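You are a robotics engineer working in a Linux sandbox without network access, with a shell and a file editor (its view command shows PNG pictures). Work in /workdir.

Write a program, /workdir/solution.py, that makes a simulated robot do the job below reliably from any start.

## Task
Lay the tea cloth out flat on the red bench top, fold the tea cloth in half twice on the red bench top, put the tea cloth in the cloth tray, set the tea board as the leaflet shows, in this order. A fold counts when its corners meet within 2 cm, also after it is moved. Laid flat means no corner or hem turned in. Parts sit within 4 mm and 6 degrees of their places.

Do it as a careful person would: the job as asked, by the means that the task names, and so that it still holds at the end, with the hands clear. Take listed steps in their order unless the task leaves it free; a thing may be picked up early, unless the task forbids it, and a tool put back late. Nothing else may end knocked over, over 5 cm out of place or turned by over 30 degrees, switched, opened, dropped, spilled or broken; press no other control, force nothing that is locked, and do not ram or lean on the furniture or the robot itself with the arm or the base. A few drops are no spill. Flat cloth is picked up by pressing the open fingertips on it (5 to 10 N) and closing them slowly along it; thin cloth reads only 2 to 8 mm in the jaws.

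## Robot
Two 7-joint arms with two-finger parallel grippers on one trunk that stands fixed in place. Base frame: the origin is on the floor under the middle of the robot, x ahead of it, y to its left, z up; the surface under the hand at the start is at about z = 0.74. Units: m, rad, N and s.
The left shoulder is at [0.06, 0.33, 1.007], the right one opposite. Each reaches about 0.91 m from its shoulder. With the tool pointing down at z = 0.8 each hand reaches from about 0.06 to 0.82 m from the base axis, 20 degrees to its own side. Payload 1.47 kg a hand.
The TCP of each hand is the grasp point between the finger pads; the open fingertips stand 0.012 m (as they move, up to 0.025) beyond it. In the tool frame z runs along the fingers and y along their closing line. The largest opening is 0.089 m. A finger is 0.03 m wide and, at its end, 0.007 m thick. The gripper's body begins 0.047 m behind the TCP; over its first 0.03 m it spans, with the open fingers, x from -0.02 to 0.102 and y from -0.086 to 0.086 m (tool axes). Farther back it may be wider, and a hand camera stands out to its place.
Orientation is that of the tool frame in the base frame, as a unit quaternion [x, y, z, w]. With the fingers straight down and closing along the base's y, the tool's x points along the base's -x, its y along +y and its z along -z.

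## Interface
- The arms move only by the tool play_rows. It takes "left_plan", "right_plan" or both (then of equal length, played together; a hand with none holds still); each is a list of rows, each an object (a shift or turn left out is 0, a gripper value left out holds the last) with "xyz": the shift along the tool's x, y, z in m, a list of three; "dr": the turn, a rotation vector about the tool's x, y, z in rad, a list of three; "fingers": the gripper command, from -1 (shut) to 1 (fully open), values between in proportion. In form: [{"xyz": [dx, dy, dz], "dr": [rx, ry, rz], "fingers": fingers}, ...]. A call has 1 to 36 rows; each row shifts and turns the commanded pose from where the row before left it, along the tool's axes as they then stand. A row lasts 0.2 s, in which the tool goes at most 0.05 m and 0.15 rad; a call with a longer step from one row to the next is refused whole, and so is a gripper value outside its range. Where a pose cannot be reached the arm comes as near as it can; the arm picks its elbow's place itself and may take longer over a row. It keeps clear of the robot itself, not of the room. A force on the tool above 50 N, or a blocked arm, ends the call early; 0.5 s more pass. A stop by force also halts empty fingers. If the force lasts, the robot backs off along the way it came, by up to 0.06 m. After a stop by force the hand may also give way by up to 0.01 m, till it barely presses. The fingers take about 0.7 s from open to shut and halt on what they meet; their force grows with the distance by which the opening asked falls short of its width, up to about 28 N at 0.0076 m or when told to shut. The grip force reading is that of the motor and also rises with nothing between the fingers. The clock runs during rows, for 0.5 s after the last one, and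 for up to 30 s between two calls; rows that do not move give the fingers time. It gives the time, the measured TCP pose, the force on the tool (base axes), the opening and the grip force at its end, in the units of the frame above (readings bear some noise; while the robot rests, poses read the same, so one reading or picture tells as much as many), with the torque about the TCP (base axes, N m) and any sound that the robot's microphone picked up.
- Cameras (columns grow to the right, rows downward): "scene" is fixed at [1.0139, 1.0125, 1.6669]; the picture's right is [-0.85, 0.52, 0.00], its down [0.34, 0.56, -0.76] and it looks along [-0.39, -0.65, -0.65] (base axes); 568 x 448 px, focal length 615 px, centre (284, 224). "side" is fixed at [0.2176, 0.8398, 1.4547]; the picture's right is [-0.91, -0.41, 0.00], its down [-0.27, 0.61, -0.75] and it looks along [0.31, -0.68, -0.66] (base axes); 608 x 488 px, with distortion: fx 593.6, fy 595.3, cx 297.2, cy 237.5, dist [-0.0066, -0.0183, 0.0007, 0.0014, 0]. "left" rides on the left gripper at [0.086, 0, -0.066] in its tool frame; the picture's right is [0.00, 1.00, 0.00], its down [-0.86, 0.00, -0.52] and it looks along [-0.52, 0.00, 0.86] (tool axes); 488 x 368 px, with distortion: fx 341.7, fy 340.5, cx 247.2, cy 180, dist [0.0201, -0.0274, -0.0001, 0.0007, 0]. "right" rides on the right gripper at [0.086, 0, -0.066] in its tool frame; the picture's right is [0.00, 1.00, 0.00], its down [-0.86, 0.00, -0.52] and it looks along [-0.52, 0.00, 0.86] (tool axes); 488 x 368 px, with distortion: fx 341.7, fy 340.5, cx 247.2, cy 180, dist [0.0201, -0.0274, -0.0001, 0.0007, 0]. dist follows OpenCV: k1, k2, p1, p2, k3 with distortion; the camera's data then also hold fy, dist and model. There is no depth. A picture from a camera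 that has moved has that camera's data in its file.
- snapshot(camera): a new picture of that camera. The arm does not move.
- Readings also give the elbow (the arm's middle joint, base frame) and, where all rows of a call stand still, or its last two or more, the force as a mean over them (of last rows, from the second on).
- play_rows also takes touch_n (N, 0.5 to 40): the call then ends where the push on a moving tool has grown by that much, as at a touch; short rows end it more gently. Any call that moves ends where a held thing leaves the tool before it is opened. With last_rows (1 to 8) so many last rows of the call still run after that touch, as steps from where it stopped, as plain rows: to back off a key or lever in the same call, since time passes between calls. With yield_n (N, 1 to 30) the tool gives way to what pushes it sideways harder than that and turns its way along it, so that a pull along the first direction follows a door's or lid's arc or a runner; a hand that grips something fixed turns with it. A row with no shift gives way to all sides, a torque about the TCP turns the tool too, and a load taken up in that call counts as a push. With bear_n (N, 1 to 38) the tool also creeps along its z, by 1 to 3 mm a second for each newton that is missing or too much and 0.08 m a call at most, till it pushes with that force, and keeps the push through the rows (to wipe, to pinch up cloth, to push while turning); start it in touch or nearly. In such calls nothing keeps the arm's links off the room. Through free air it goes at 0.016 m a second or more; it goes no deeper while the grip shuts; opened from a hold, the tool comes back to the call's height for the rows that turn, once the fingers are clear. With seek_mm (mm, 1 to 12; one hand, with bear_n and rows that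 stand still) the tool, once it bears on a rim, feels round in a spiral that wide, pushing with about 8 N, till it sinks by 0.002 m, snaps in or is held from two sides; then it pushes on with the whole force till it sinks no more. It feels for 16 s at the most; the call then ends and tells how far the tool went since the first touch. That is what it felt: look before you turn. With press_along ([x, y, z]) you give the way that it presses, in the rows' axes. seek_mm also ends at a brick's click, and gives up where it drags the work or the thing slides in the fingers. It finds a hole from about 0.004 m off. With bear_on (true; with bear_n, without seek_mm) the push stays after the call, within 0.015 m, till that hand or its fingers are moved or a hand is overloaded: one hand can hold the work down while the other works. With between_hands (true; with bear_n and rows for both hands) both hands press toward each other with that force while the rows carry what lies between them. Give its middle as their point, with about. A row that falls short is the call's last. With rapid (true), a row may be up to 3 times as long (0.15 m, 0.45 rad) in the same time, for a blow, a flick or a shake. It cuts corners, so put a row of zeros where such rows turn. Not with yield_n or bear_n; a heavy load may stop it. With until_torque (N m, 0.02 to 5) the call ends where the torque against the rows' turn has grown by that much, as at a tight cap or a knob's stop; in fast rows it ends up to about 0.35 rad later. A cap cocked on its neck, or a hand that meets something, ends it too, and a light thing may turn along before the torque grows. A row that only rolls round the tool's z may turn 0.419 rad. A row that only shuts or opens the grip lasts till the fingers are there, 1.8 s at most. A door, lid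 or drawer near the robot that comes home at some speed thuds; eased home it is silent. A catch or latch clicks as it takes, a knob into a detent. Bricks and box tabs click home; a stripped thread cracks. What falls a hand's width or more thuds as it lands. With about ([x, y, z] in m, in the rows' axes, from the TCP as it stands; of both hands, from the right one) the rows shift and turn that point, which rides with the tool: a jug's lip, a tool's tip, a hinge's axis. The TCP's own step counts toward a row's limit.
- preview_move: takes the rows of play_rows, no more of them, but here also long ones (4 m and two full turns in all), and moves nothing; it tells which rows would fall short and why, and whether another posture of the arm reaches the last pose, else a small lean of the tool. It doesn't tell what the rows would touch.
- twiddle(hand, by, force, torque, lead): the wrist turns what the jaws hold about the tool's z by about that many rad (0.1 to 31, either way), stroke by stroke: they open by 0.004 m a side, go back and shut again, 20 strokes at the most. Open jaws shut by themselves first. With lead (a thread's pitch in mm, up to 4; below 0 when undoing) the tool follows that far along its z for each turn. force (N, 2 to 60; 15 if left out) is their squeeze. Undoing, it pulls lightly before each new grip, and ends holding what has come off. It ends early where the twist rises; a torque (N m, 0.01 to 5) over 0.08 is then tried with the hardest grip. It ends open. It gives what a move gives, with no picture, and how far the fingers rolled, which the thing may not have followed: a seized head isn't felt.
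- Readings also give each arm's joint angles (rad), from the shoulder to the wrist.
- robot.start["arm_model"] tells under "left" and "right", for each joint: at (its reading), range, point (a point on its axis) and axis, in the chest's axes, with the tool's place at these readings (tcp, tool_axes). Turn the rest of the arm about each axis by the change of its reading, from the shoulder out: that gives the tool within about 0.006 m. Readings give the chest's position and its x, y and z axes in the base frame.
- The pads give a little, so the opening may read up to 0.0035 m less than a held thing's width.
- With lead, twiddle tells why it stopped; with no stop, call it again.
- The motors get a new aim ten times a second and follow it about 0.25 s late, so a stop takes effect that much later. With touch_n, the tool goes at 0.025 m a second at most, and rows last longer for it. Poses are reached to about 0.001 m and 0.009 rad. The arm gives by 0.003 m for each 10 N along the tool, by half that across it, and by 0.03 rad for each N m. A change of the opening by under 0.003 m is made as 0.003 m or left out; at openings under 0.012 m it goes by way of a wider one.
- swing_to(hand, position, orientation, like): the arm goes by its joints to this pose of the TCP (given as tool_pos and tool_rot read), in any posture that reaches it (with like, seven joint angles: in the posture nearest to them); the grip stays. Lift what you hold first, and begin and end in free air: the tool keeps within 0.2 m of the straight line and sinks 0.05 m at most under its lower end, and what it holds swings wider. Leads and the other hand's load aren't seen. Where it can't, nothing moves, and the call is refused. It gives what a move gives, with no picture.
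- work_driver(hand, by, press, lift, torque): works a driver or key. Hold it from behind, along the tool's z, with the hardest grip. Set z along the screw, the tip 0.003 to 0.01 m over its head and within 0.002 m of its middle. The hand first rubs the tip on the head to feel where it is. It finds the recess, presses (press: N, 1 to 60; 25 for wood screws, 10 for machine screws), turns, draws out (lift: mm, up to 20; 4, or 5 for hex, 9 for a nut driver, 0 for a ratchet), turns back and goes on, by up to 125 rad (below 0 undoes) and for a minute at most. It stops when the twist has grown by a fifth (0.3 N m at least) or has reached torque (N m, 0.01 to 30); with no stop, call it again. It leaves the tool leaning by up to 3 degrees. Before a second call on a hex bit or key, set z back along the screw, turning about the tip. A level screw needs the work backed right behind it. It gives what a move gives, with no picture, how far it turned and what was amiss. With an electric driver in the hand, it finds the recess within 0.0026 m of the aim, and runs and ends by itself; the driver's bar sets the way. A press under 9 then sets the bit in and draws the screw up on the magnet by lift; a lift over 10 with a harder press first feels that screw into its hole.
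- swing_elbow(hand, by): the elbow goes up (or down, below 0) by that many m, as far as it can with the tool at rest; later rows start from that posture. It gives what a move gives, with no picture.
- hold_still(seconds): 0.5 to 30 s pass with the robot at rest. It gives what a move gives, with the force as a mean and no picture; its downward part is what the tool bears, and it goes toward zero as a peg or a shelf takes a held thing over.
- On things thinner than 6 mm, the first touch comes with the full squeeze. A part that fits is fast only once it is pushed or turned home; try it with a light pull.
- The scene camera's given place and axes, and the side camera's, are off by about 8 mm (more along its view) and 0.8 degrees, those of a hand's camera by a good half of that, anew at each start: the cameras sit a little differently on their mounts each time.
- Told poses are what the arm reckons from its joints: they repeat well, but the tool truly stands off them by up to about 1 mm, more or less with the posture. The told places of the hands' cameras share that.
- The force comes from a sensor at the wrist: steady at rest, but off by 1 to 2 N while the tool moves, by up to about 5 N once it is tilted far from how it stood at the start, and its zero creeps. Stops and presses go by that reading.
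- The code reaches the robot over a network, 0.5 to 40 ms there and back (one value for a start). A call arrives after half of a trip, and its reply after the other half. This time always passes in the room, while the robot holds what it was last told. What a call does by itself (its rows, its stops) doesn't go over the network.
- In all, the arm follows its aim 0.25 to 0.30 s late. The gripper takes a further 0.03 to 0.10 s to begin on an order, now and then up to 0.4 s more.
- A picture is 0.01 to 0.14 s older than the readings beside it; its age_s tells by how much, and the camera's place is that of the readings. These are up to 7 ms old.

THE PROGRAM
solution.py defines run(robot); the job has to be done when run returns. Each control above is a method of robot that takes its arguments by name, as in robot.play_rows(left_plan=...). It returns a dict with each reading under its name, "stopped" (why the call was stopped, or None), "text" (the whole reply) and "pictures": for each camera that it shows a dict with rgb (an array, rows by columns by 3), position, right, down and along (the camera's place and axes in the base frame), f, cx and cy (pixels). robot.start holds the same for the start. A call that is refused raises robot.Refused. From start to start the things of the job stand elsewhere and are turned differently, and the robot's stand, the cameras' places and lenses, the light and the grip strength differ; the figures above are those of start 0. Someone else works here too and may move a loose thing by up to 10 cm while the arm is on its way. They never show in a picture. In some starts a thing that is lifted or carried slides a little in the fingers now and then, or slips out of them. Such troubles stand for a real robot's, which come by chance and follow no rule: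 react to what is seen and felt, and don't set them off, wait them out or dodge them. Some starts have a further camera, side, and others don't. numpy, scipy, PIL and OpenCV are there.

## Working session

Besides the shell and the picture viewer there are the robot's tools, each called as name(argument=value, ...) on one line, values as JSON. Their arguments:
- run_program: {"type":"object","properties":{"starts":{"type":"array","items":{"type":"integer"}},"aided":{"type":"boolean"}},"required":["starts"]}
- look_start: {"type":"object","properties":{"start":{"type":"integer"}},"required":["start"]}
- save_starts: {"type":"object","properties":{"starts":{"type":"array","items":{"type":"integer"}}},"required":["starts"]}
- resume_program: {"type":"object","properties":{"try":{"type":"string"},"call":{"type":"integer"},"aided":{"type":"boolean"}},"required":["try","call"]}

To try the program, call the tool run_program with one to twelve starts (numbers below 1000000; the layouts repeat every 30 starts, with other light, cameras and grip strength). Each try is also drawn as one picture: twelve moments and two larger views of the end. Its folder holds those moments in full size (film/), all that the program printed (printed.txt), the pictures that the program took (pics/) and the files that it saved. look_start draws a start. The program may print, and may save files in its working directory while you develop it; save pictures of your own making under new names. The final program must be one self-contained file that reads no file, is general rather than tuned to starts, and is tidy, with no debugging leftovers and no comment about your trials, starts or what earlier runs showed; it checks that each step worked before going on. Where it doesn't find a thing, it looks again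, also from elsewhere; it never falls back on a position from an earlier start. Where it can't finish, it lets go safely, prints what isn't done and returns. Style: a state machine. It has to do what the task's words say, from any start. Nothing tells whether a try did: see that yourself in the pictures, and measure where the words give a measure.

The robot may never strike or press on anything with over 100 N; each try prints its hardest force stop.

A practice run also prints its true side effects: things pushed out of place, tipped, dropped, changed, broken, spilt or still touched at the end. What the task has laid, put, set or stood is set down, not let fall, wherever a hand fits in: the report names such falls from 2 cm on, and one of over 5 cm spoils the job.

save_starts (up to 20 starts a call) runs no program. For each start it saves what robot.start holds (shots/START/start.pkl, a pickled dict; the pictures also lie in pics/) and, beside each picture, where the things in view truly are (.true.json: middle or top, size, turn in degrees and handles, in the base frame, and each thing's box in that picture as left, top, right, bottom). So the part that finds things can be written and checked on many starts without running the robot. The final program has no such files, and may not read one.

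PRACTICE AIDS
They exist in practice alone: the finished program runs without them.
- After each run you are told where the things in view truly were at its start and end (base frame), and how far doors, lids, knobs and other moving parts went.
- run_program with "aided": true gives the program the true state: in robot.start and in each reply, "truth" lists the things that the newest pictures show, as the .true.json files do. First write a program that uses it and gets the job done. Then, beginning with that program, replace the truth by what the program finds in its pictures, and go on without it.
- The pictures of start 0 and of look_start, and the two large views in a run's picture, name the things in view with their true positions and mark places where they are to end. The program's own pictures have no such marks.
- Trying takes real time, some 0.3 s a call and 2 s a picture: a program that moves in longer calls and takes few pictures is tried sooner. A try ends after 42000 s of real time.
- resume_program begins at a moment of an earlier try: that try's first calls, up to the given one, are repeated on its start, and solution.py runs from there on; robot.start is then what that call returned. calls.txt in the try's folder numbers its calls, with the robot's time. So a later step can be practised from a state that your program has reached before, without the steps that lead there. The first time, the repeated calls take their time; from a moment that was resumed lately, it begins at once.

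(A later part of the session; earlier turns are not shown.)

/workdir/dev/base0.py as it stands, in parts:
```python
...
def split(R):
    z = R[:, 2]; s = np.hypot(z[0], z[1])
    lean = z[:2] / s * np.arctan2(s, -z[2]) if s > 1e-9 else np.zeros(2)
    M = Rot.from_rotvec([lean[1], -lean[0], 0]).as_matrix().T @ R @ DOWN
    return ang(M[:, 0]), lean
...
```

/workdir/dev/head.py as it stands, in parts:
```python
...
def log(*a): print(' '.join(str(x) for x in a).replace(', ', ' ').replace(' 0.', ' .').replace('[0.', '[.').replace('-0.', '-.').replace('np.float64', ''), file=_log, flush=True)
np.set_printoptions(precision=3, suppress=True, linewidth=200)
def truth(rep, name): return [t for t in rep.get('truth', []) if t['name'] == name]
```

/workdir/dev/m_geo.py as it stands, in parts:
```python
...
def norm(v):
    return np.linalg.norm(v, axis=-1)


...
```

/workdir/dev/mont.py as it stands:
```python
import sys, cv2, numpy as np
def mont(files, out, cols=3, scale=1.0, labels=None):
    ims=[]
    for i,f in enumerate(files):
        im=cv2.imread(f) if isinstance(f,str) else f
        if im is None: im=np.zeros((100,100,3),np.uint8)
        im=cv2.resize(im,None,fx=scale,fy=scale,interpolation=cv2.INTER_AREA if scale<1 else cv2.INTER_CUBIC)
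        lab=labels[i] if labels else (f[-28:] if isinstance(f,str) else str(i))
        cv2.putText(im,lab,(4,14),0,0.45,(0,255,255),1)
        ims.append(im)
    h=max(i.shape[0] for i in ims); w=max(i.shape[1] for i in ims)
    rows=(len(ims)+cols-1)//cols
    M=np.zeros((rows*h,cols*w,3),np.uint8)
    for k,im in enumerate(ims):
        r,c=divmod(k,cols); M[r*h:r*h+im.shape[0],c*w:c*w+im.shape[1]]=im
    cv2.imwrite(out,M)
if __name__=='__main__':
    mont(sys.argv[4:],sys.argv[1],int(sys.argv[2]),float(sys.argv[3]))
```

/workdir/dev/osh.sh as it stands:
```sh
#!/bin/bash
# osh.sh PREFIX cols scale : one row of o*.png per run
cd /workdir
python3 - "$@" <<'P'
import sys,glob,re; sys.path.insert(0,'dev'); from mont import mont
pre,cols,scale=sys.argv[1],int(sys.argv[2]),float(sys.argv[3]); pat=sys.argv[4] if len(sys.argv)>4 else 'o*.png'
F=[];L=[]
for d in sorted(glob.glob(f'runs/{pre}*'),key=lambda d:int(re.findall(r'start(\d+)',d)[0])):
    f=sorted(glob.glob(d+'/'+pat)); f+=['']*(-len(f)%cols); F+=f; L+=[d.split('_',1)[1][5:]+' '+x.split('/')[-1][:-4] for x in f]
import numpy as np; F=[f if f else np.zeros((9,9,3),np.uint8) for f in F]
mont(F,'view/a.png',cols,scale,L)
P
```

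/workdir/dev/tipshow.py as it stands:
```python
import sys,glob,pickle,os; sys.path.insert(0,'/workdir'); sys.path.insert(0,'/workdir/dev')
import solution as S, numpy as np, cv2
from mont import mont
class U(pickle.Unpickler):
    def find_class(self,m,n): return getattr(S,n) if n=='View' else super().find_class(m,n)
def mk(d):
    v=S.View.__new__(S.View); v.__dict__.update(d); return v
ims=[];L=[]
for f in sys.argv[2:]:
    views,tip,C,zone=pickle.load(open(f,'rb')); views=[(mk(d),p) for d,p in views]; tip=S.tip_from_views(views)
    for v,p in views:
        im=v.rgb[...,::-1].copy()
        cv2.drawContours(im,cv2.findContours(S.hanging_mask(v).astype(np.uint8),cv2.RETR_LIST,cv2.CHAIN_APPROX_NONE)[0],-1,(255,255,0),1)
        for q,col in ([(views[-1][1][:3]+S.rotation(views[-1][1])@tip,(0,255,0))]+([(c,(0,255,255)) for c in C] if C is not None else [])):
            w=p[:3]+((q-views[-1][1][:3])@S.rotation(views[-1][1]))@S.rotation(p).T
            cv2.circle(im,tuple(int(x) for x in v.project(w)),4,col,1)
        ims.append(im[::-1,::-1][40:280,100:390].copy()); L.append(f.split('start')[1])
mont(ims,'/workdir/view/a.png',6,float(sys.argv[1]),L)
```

run_program(starts=[8,14,18,54,58,3], aided=true)

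```text
start 8: the program ran to its end; ended at 292 s after 148 calls; force stops 0; side effects: tc cloth is still touched; picture: runs/017_start8/film.png
truly, at the start (base frame, m): tea cloth middle [0.501, 0.036, 0.759], its own corners [[0.471, 0.122, 0.746], [0.45, 0.027, 0.741], [0.454, -0.044, 0.741], [0.579, 0.053, 0.741]], 21% lying open; red bench top top [0.625, 0.03, 0.74], turned -90.0 degrees; tray top [0.669, 0.295, 0.745], turned -107.0 degrees; tea board middle [0.349, 0.399, 0.751], turned -97.0 degrees; brewing pot middle [0.374, -0.094, 0.771], turned 120.0 degrees; leaf caddy middle [0.332, -0.394, 0.772], turned 180.0 degrees; tasting cup middle [0.463, -0.182, 0.759], turned -103.0 degrees; tasting cup middle [0.66, -0.232, 0.759], turned 76.0 degrees; tasting cup middle [0.59, -0.337, 0.759], turned 146.0 degrees; tasting cup middle [0.279, -0.298, 0.759], turned 82.0 degrees; tea strainer middle [0.574, -0.449, 0.762], turned 20.0 degrees; pot lid middle [0.448, -0.303, 0.755], turned -93.0 degrees; cloth tray middle [0.669, 0.295, 0.749], turned -107.0 degrees; leaflet middle [0.841, -0.09, 0.873], turned -84.0 degrees
truly, at the end (base frame, m): tea cloth middle [0.485, -0.024, 0.744], its own corners [[0.624, 0.129, 0.743], [0.331, 0.097, 0.747], [0.402, -0.174, 0.741], [0.587, -0.158, 0.741]], 84% lying open; red bench top top [0.625, 0.03, 0.74], turned -90.0 degrees; tray top [0.669, 0.295, 0.745], turned -107.0 degrees; tea board middle [0.349, 0.399, 0.751], turned -97.0 degrees; brewing pot middle [0.409, -0.376, 0.771], turned 132.0 degrees; leaf caddy middle [0.332, -0.394, 0.772], turned 180.0 degrees; tasting cup middle [0.365, -0.29, 0.759], turned -115.0 degrees; tasting cup middle [0.66, -0.29, 0.759], turned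 71.0 degrees; tasting cup middle [0.59, -0.337, 0.759], turned 146.0 degrees; tasting cup middle [0.279, -0.298, 0.759], turned 82.0 degrees; tea strainer middle [0.574, -0.449, 0.762], turned 20.0 degrees; pot lid middle [0.448, -0.303, 0.755], turned -93.0 degrees; leaflet middle [0.841, -0.09, 0.873], turned -84.0 degrees

start 14: the program ran to its end; ended at 354 s after 189 calls; force stops 0; side effects: none; picture: runs/017_start14/film.png
truly, at the start (base frame, m): tea cloth middle [0.569, 0.057, 0.759], its own corners [[0.524, 0.139, 0.746], [0.523, 0.045, 0.741], [0.541, -0.043, 0.741], [0.64, 0.071, 0.742]], 22% lying open; red bench top top [0.675, 0.08, 0.74], turned -90.0 degrees; tray top [0.577, 0.357, 0.745], turned -85.0 degrees; tea board middle [0.371, 0.356, 0.751], turned -89.0 degrees; brewing pot middle [0.425, -0.395, 0.771], turned 86.0 degrees; leaf caddy middle [0.507, -0.144, 0.772], turned 62.0 degrees; tasting cup middle [0.363, -0.001, 0.759], turned 176.0 degrees; tasting cup middle [0.504, -0.27, 0.759], turned -63.0 degrees; tasting cup middle [0.403, -0.206, 0.759], turned -165.0 degrees; tasting cup middle [0.58, -0.346, 0.759], turned -46.0 degrees; tea strainer middle [0.677, -0.164, 0.762], turned 114.0 degrees; pot lid middle [0.378, -0.302, 0.755], turned 66.0 degrees; cloth tray middle [0.577, 0.357, 0.749], turned -85.0 degrees
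truly, at the end (base frame, m): tea cloth middle [0.481, -0.009, 0.743], its own corners [[0.339, 0.132, 0.742], [0.612, 0.116, 0.741], [0.617, -0.165, 0.743], [0.342, -0.146, 0.744]], 95% lying open; red bench top top [0.675, 0.08, 0.74], turned -90.0 degrees; tray top [0.577, 0.357, 0.745], turned -85.0 degrees; tea board middle [0.371, 0.356, 0.751], turned -89.0 degrees; brewing pot middle [0.425, -0.395, 0.771], turned 86.0 degrees; leaf caddy middle [0.584, -0.266, 0.772], turned 88.0 degrees; tasting cup middle [0.335, -0.37, 0.759], turned 148.0 degrees; tasting cup middle [0.504, -0.27, 0.759], turned -63.0 degrees; tasting cup middle [0.497, -0.349, 0.759], turned -139.0 degrees; tasting cup middle [0.58, -0.346, 0.759], turned -46.0 degrees; tea strainer middle [0.675, -0.265, 0.762], turned 108.0 degrees; pot lid middle [0.378, -0.302, 0.755], turned 66.0 degrees; cloth tray middle [0.577, 0.357, 0.749], turned -85.0 degrees

start 18: the program ran to its end; ended at 368 s after 172 calls; force stops 0; side effects: none; picture: runs/017_start18/film.png
truly, at the start (base frame, m): tea cloth middle [0.653, -0.095, 0.758], its own corners [[0.606, -0.007, 0.745], [0.605, -0.104, 0.741], [0.617, -0.183, 0.741], [0.734, -0.077, 0.741]], 24% lying open; red bench top top [0.775, -0.12, 0.74], turned -90.0 degrees; tray top [0.72, 0.224, 0.745], turned -90.0 degrees; tea board middle [0.502, 0.312, 0.751], turned -92.0 degrees; brewing pot middle [0.762, -0.308, 0.771], turned -55.0 degrees; leaf caddy middle [0.434, -0.11, 0.772], turned -61.0 degrees; tasting cup middle [0.676, -0.392, 0.759], turned -34.0 degrees; tasting cup middle [0.453, -0.191, 0.759], turned -135.0 degrees; tasting cup middle [0.584, -0.52, 0.759], turned -33.0 degrees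; tasting cup middle [0.528, -0.336, 0.759], turned 133.0 degrees; tea strainer middle [0.451, -0.302, 0.762], turned -5.0 degrees; pot lid middle [0.66, -0.287, 0.755], turned 129.0 degrees; cloth tray middle [0.72, 0.224, 0.749], turned -90.0 degrees
truly, at the end (base frame, m): tea cloth middle [0.551, -0.033, 0.743], its own corners [[0.68, -0.114, 0.741], [0.688, 0.112, 0.741], [0.4, 0.105, 0.741], [0.439, -0.165, 0.741]], 91% lying open; red bench top top [0.775, -0.12, 0.74], turned -90.0 degrees; tray top [0.721, 0.234, 0.745], turned -92.0 degrees; tea board middle [0.502, 0.312, 0.751], turned -92.0 degrees; brewing pot middle [0.762, -0.308, 0.771], turned -55.0 degrees; leaf caddy middle [0.595, -0.38, 0.772], turned -96.0 degrees; tasting cup middle [0.676, -0.392, 0.759], turned -34.0 degrees; tasting cup middle [0.456, -0.383, 0.759], turned -148.0 degrees; tasting cup middle [0.584, -0.52, 0.759], turned -33.0 degrees; tasting cup middle [0.528, -0.336, 0.759], turned 133.0 degrees; tea strainer middle [0.451, -0.302, 0.762], turned -5.0 degrees; pot lid middle [0.66, -0.287, 0.755], turned 129.0 degrees

start 54: the program ran to its end; ended at 312 s after 152 calls; force stops 0; side effects: none; picture: runs/017_start54/film.png
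truly, at the start (base frame, m): tea cloth middle [0.564, 0.074, 0.756], its own corners [[0.572, 0.166, 0.745], [0.509, 0.107, 0.742], [0.489, 0.039, 0.751], [0.618, 0.04, 0.741]], 25% lying open; red bench top top [0.675, 0.08, 0.74], turned -90.0 degrees; tray top [0.604, 0.427, 0.745], turned -98.0 degrees; tea board middle [0.38, 0.402, 0.751], turned -89.0 degrees; brewing pot middle [0.358, -0.353, 0.771], turned -105.0 degrees; leaf caddy middle [0.76, -0.22, 0.772], turned 23.0 degrees; tasting cup middle [0.332, 0.196, 0.759], turned 97.0 degrees; tasting cup middle [0.605, -0.215, 0.759], turned 14.0 degrees; tasting cup middle [0.357, 0.045, 0.759], turned -95.0 degrees; tasting cup middle [0.635, -0.443, 0.759], turned -17.0 degrees; tea strainer middle [0.478, -0.196, 0.762], turned -110.0 degrees; pot lid middle [0.369, -0.26, 0.755], turned 165.0 degrees; cloth tray middle [0.604, 0.427, 0.749], turned -98.0 degrees
truly, at the end (base frame, m): tea cloth middle [0.443, 0.083, 0.746], its own corners [[0.521, 0.151, 0.741], [0.325, 0.152, 0.741], [0.329, -0.071, 0.741], [0.578, 0.001, 0.741]], 72% lying open; red bench top top [0.675, 0.08, 0.74], turned -90.0 degrees; tray top [0.604, 0.427, 0.745], turned -98.0 degrees; tea board middle [0.38, 0.402, 0.751], turned -89.0 degrees; brewing pot middle [0.358, -0.353, 0.771], turned -105.0 degrees; leaf caddy middle [0.76, -0.22, 0.772], turned 23.0 degrees; tasting cup middle [0.331, 0.582, 0.759], turned 166.0 degrees; tasting cup middle [0.605, -0.215, 0.759], turned 14.0 degrees; tasting cup middle [0.449, -0.275, 0.759], turned -123.0 degrees; tasting cup middle [0.635, -0.443, 0.759], turned -17.0 degrees; tea strainer middle [0.478, -0.196, 0.762], turned -110.0 degrees; pot lid middle [0.369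, -0.26, 0.755], turned 165.0 degrees; cloth tray middle [0.604, 0.427, 0.749], turned -98.0 degrees

start 58: the program ran to its end; ended at 173 s after 117 calls; force stops 0; side effects: tc cloth is still touched; picture: runs/017_start58/film.png
truly, at the start (base frame, m): tea cloth middle [0.562, 0.1, 0.757], its own corners [[0.577, 0.195, 0.743], [0.512, 0.129, 0.741], [0.49, 0.04, 0.741], [0.669, 0.096, 0.741]], 25% lying open; red bench top top [0.675, 0.08, 0.74], turned -90.0 degrees; tray top [0.703, 0.423, 0.745], turned -68.0 degrees; tea board middle [0.369, 0.37, 0.751], turned -89.0 degrees; brewing pot middle [0.55, -0.251, 0.771], turned 57.0 degrees; leaf caddy middle [0.358, 0.108, 0.772], turned 148.0 degrees; tasting cup middle [0.349, -0.052, 0.759], turned 163.0 degrees; tasting cup middle [0.37, -0.362, 0.759], turned 101.0 degrees; tasting cup middle [0.463, -0.113, 0.759], turned -127.0 degrees; tasting cup middle [0.65, -0.141, 0.759], turned -133.0 degrees; tea strainer middle [0.453, -0.296, 0.762], turned -172.0 degrees; pot lid middle [0.394, -0.203, 0.755], turned -98.0 degrees
truly, at the end (base frame, m): tea cloth middle [0.498, 0.03, 1.048], its own corners [[0.515, 0.088, 0.859], [0.455, 0.041, 0.958], [0.488, -0.015, 1.207], [0.461, 0.029, 1.013]], 9% lying open; red bench top top [0.675, 0.08, 0.74], turned -90.0 degrees; tray top [0.703, 0.423, 0.745], turned -68.0 degrees; tea board middle [0.369, 0.37, 0.751], turned -89.0 degrees; brewing pot middle [0.55, -0.251, 0.771], turned 57.0 degrees; leaf caddy middle [0.496, 0.28, 0.772], turned 179.0 degrees; tasting cup middle [0.452, -0.381, 0.759], turned 154.0 degrees; tasting cup middle [0.37, -0.362, 0.759], turned 101.0 degrees; tasting cup middle [0.53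, -0.33, 0.759], turned 136.0 degrees; tasting cup middle [0.65, -0.264, 0.759], turned -144.0 degrees; tea strainer middle [0.453, -0.296, 0.762], turned -172.0 degrees; pot lid middle [0.375, -0.265, 0.755], turned -94.0 degrees

start 3: the program ran to its end; ended at 378 s after 196 calls; force stops 0; side effects: none; picture: runs/017_start3/film.png
truly, at the start (base frame, m): tea cloth middle [0.581, 0.277, 0.766], its own corners [[0.568, 0.375, 0.744], [0.535, 0.293, 0.751], [0.517, 0.187, 0.741], [0.652, 0.271, 0.741]], 21% lying open; red bench top top [0.675, 0.28, 0.74], turned -90.0 degrees; tray top [0.723, 0.614, 0.745], turned -78.0 degrees; tea board middle [0.407, 0.604, 0.751], turned -90.0 degrees; brewing pot middle [0.487, 0.114, 0.771], turned -87.0 degrees; leaf caddy middle [0.696, -0.099, 0.772], turned -10.0 degrees; tasting cup middle [0.35, -0.161, 0.759], turned -19.0 degrees; tasting cup middle [0.388, -0.045, 0.759], turned 15.0 degrees; tasting cup middle [0.557, -0.007, 0.759], turned 154.0 degrees; tasting cup middle [0.513, -0.114, 0.759], turned -148.0 degrees; tea strainer middle [0.603, -0.194, 0.762], turned 83.0 degrees; pot lid middle [0.392, 0.145, 0.755], turned -109.0 degrees; leaflet middle [0.752, 0.214, 0.873], turned -91.0 degrees
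truly, at the end (base frame, m): tea cloth middle [0.455, 0.161, 0.743], its own corners [[0.596, 0.31, 0.741], [0.31, 0.295, 0.741], [0.321, 0.007, 0.748], [0.555, 0.041, 0.741]], 91% lying open; red bench top top [0.675, 0.28, 0.74], turned -90.0 degrees; tray top [0.723, 0.614, 0.745], turned -78.0 degrees; tea board middle [0.407, 0.604, 0.751], turned -90.0 degrees; brewing pot middle [0.464, -0.18, 0.771], turned -157.0 degrees; leaf caddy middle [0.696, -0.099, 0.772], turned -10.0 degrees; tasting cup middle [0.35, -0.161, 0.759], turned -19.0 degrees; tasting cup middle [0.415, -0.109, 0.759], turned 5.0 degrees; tasting cup middle [0.595, -0.11, 0.759], turned 171.0 degrees; tasting cup middle [0.513, -0.114, 0.759], turned -148.0 degrees; tea strainer middle [0.603, -0.194, 0.762], turned 83.0 degrees; pot lid middle [0.389, 0.419, 0.755], turned -64.0 degrees
```

```bash
cd /workdir; for s in 8 14 18 54 58 3; do echo "== $s"; grep -E "^tip|^L |^air|Error|Trouble|SHORT|SLIP|^held|^stretch" runs/017_start$s/log.txt | sed -E 's/F\[[^]]*\]//g; s/([0-9]\.?[0-9]{3})[0-9]+/\1/g' | cut -c1-130 | awk '/^tip|^L |Error|Trouble|SHORT|SLIP/{print;next} /^air/{print $1,$NF,$(NF-5);next} /^held/{s="";for(i=1;i<=NF;i++) if($i~/^w0/) s=s" "$i; printf "held%s; ",s;next} {printf "%s %s %s\n",$1,$2,$3}'; done; dev/osh.sh 017 6 0.75
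```

```text
== 8
tip [ .008 -.     .193] err [-.001 -.005 -.006] depths [.072 .095 .145 .199]
L .1689
air w0.001 r
tip [.01  .001 .367] err [ .006  .002 -.001] depths [.009 .215 .261 .368]
L .3424
held w0.004; stretch .2291 .2730
held w0.002; stretch .1455 .1927
held w0.004 w0.002; stretch .1482 .1815
held w0.002 w0.003; stretch .1519 .1683
    raise Trouble("a move was stopped: " + str(stopped))
<run_path>.Trouble: a move was stopped: stopped in row 3 (left hand): the arm was blocked (hand on the other arm); the commanded p
== 14
tip [-.035 -.033  .257] err [ .003  .008 -.004] depths [.146 .155 .232 .261]
L .2330
air w0.002 r
tip [-.05   .019  .347] err [-.002 -.001 -.008] depths [.012 .206 .245 .355]
L .3225
air w0.002 |
tip [-.051 -.017  .367] err [-.001 -.013 -.004] depths [.016 .229 .259 .37 ]
L .3423
held w0.003; stretch .2895 .3514
held w0.003; stretch .1674 .2090
held w0.002 w0.002; stretch .1441 .1783
held w0.003 w0.003; stretch .1547 .1824
held w0.002 w0.003; stretch .1544 .1820
== 18
tip [-.071 -.123  .256] err [-.029 -.142  .044] depths [.072 .141 .18  .212]
L .1875
air w0.001 r
tip [-.073  .125  .359] err [-.089  .082 -.019] depths [.019 .232 .269 .378]
L .3531
held w0.004; stretch .2647 .3483
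held w0.007; stretch .2892 .3467
held w0.010; stretch .2129 .2340
held w0.002 w0.003; stretch .1502 .1809
held w0.010 w0.003; stretch .1527 .1861
held w0.010 w0.004; stretch .1503 .1863
== 54
tip [-.     .     .144] err [.026 .044 .014] depths [.065 .111 .13  .145]
L .1207
air w0.002 r
tip [-.116  .038  .363] err [-.015  .098 -.045] depths [.021 .253 .306 .408]
L .3831
held w0.004; stretch .2843 .3300
held w0.010; stretch .1982 .2347
held w0.002 w0.002; stretch .1537 .1819
held w0.005 w0.003; stretch .1534 .1548
held w0.005 w0.003; stretch .1340 .1560
== 58
tip [ .012 -.009  .24 ] err [-.017 -.008 -.007] depths [.166 .17  .227 .247]
L .2157
air w0.001 |
tip [-.033 -.011  .356] err [ .001 -.001 -.001] depths [-.012  .159  .232  .357]
L .3310
air w0.001 r
    raise Trouble("no tip of the hanging cloth was seen")
<run_path>.Trouble: no tip of the hanging cloth was seen
== 3
SLIP .0757 a move was stopped: stopped in row 3 (left hand): the held thing left the tool; the commanded pose is now the measured 
tip [ .014 -.039  .236] err [ .021 -.006 -.016] depths [.145 .146 .238 .252]
L .2116
air w0.002 |
tip [-.168 -.184  .348] err [-.091 -.146 -.011] depths [.012 .199 .264 .359]
L .3345
air w0.002 |
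tip [-.167 -.186  .347] err [-.082 -.147 -.014] depths [.01  .203 .266 .361]
L .3366
held w0.002; stretch .2537 .3153
held w0.002; stretch .1797 .2052
held w0.003 w0.003; stretch .1549 .1847
held w0.010 w0.002; stretch .1543 .1715
held w0.003 w0.002; stretch .1557 .1716
```

View /workdir/view/a.png

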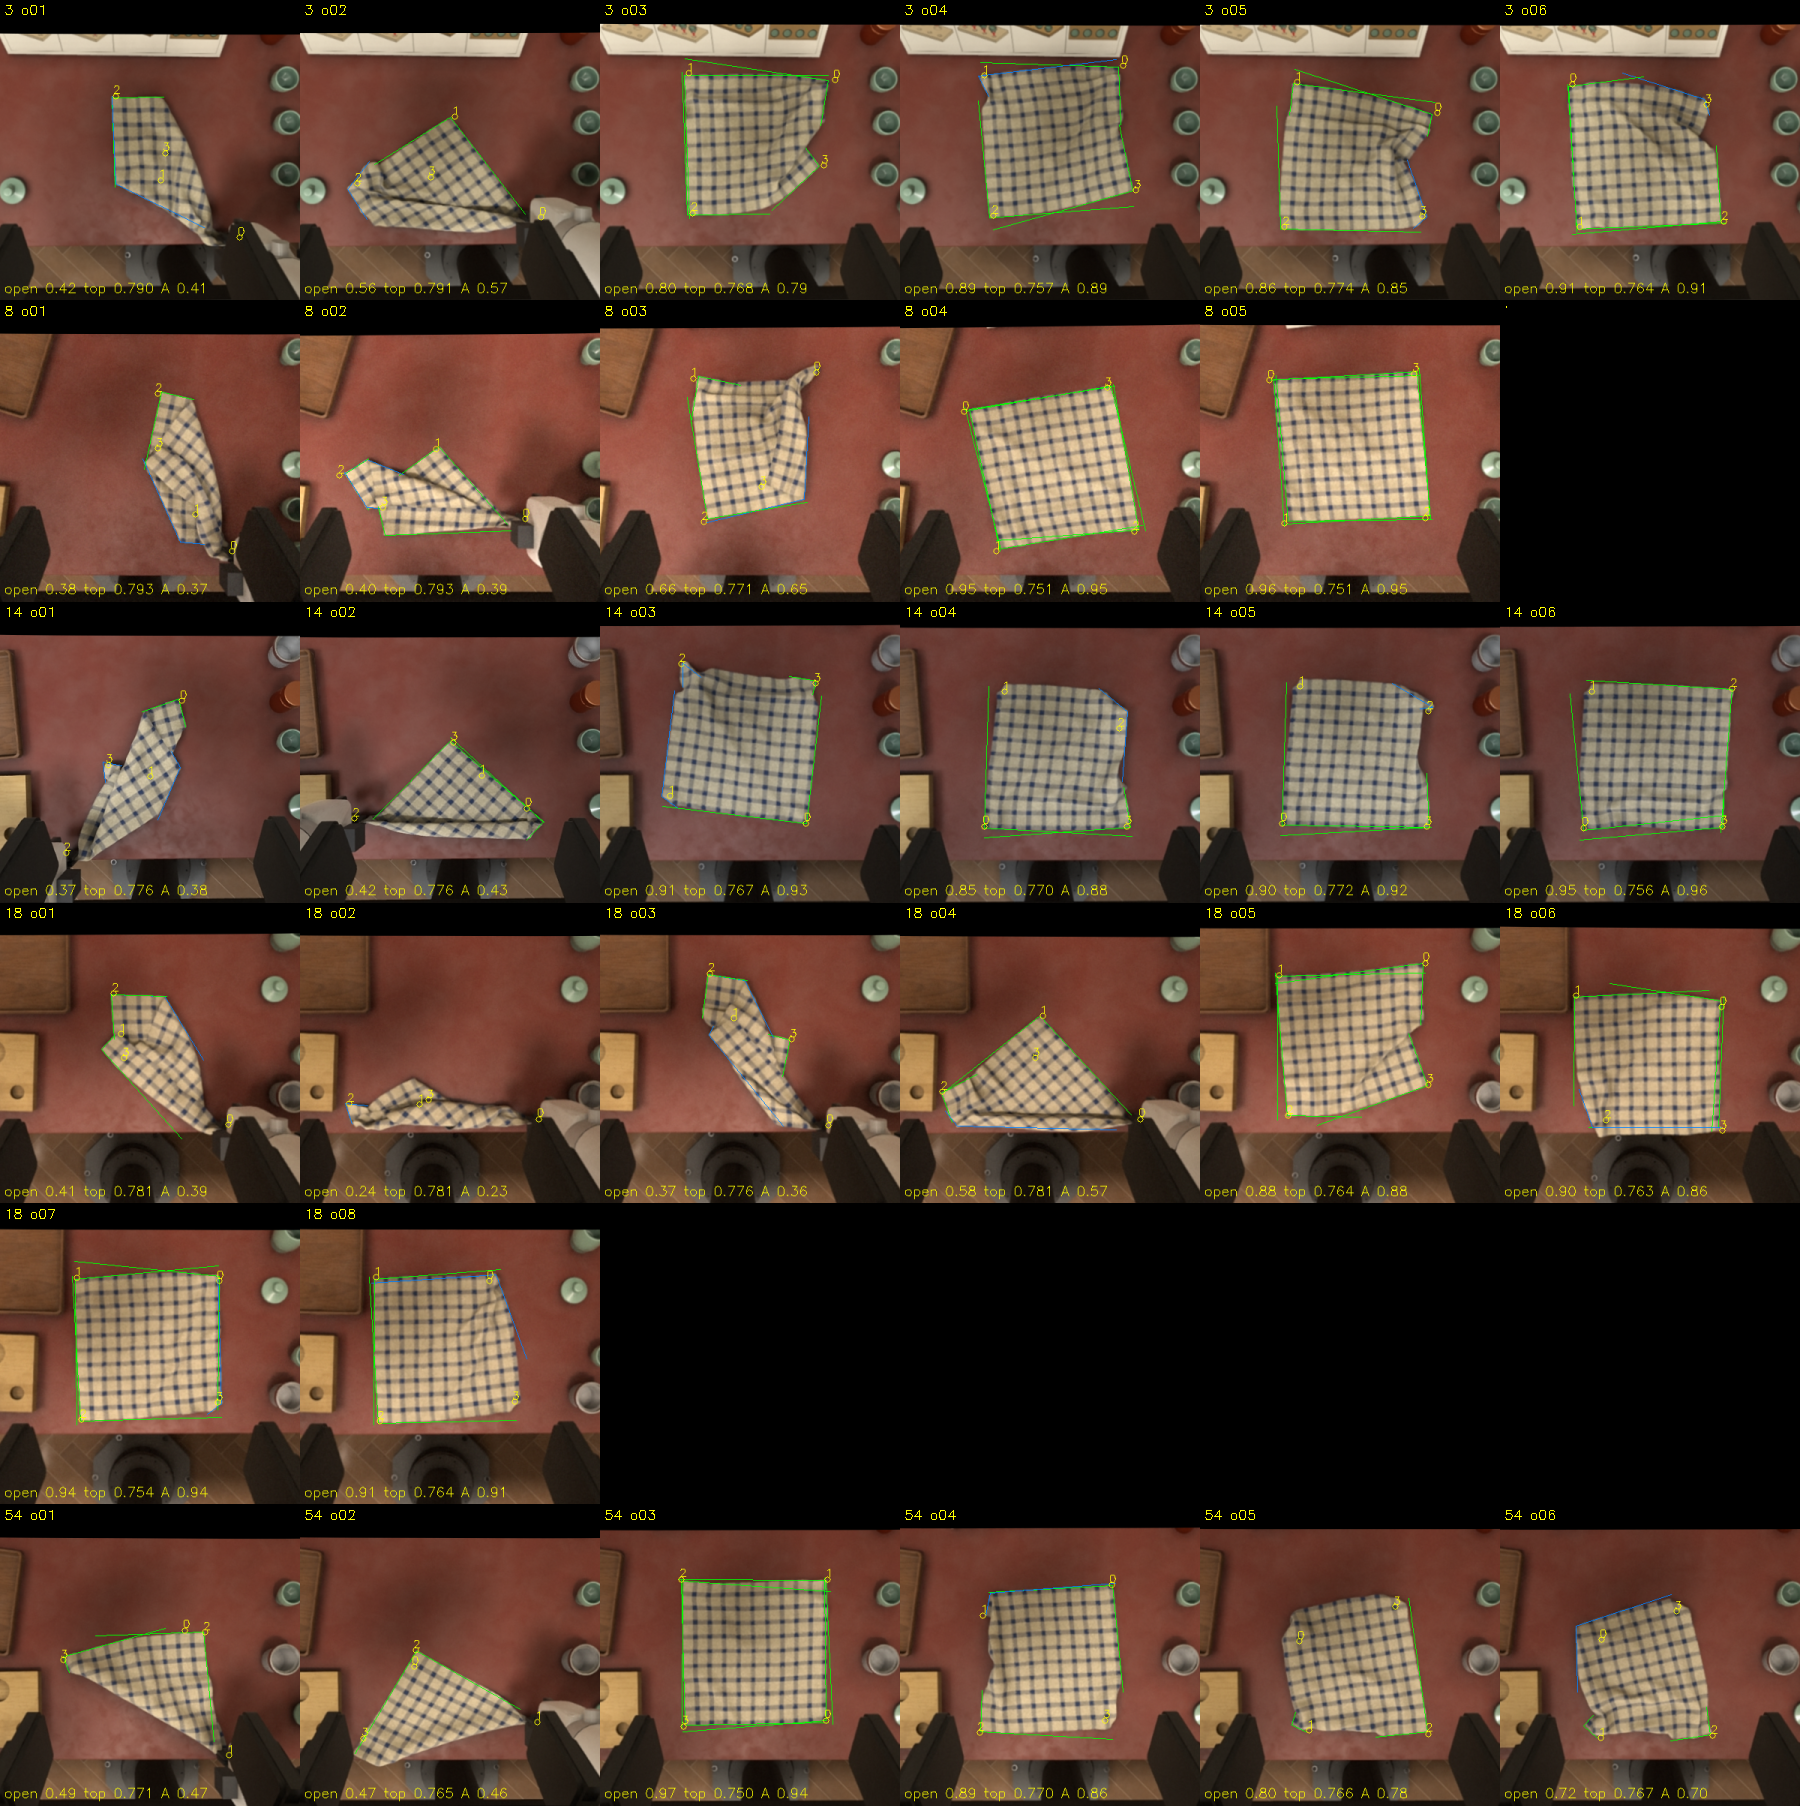

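```bash
cd /workdir
python3 - <<'E'
import re,numpy as np
np.set_printoptions(precision=3,suppress=True,linewidth=200)
for s in (8,14,54,18):
    L=open(f'/workdir/runs/017_start{s}/log.txt').read().split('\n')
    for i,l in enumerate(L):
        if l.startswith('  o') and int(l.split()[0][1:])>=3:
            v=[float(x) for x in re.findall(r'-?\d*\.\d+',L[i-1])]; C=np.array(v[:12]).reshape(4,3)
            if v[12]>.88: print(s,l.strip()[:60],'| true sides',np.linalg.norm(C-np.roll(C,1,0),axis=1),'z',((C[:,2]-.74)*1000).round(),v[12:])
E
python3 dev/tipshow.py 0.85 runs/017_start18/tip{1,2}.pkl runs/017_start54/tip{1,2}.pkl runs/017_start3/tip2.pkl runs/017_start58/tip1.pkl runs/017_start14/tip2.pkl
```

```text
8 o4 sides [.285 .282 .289 .29 ] area .950 | true sides [0.29  0.286 0.279 0.293] z [8. 4. 1. 1.] [0.95, 0.751]
8 o5 sides [.284 .283 .29  .288] area .949 | true sides [0.289 0.288 0.282 0.289] z [4. 6. 1. 1.] [0.96, 0.751]
14 o3 sides [.301 .287 .275 .275] area .933 | true sides [0.281 0.278 0.265 0.272] z [4. 1. 1. 2.] [0.91, 0.767]
14 o5 sides [.289 .282 .259 .299] area .917 | true sides [0.29  0.276 0.262 0.231] z [2. 1. 1. 5.] [0.9, 0.772]
14 o6 sides [.287 .284 .296 .288] area .963 | true sides [0.278 0.273 0.281 0.276] z [2. 1. 3. 4.] [0.95, 0.756]
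54 o3 sides [.283 .283 .286 .29 ] area .944 | true sides [0.285 0.282 0.292 0.294] z [10.  7.  1.  1.] [0.97, 0.75]
54 o4 sides [.282 .275 .288 .249] area .859 | true sides [0.271 0.264 0.235 0.252] z [9. 1. 1. 1.] [0.89, 0.77]
18 o6 sides [.264 .269 .267 .297] area .863 | true sides [0.247 0.292 0.256 0.233] z [1. 1. 1. 1.] [0.9, 0.763]
18 o7 sides [.29  .286 .278 .287] area .939 | true sides [0.243 0.284 0.284 0.275] z [1. 1. 1. 1.] [0.94, 0.754]
18 o8 sides [.297 .296 .274 .258] area .906 | true sides [0.246 0.226 0.288 0.273] z [1. 1. 1. 1.] [0.91, 0.764]
```

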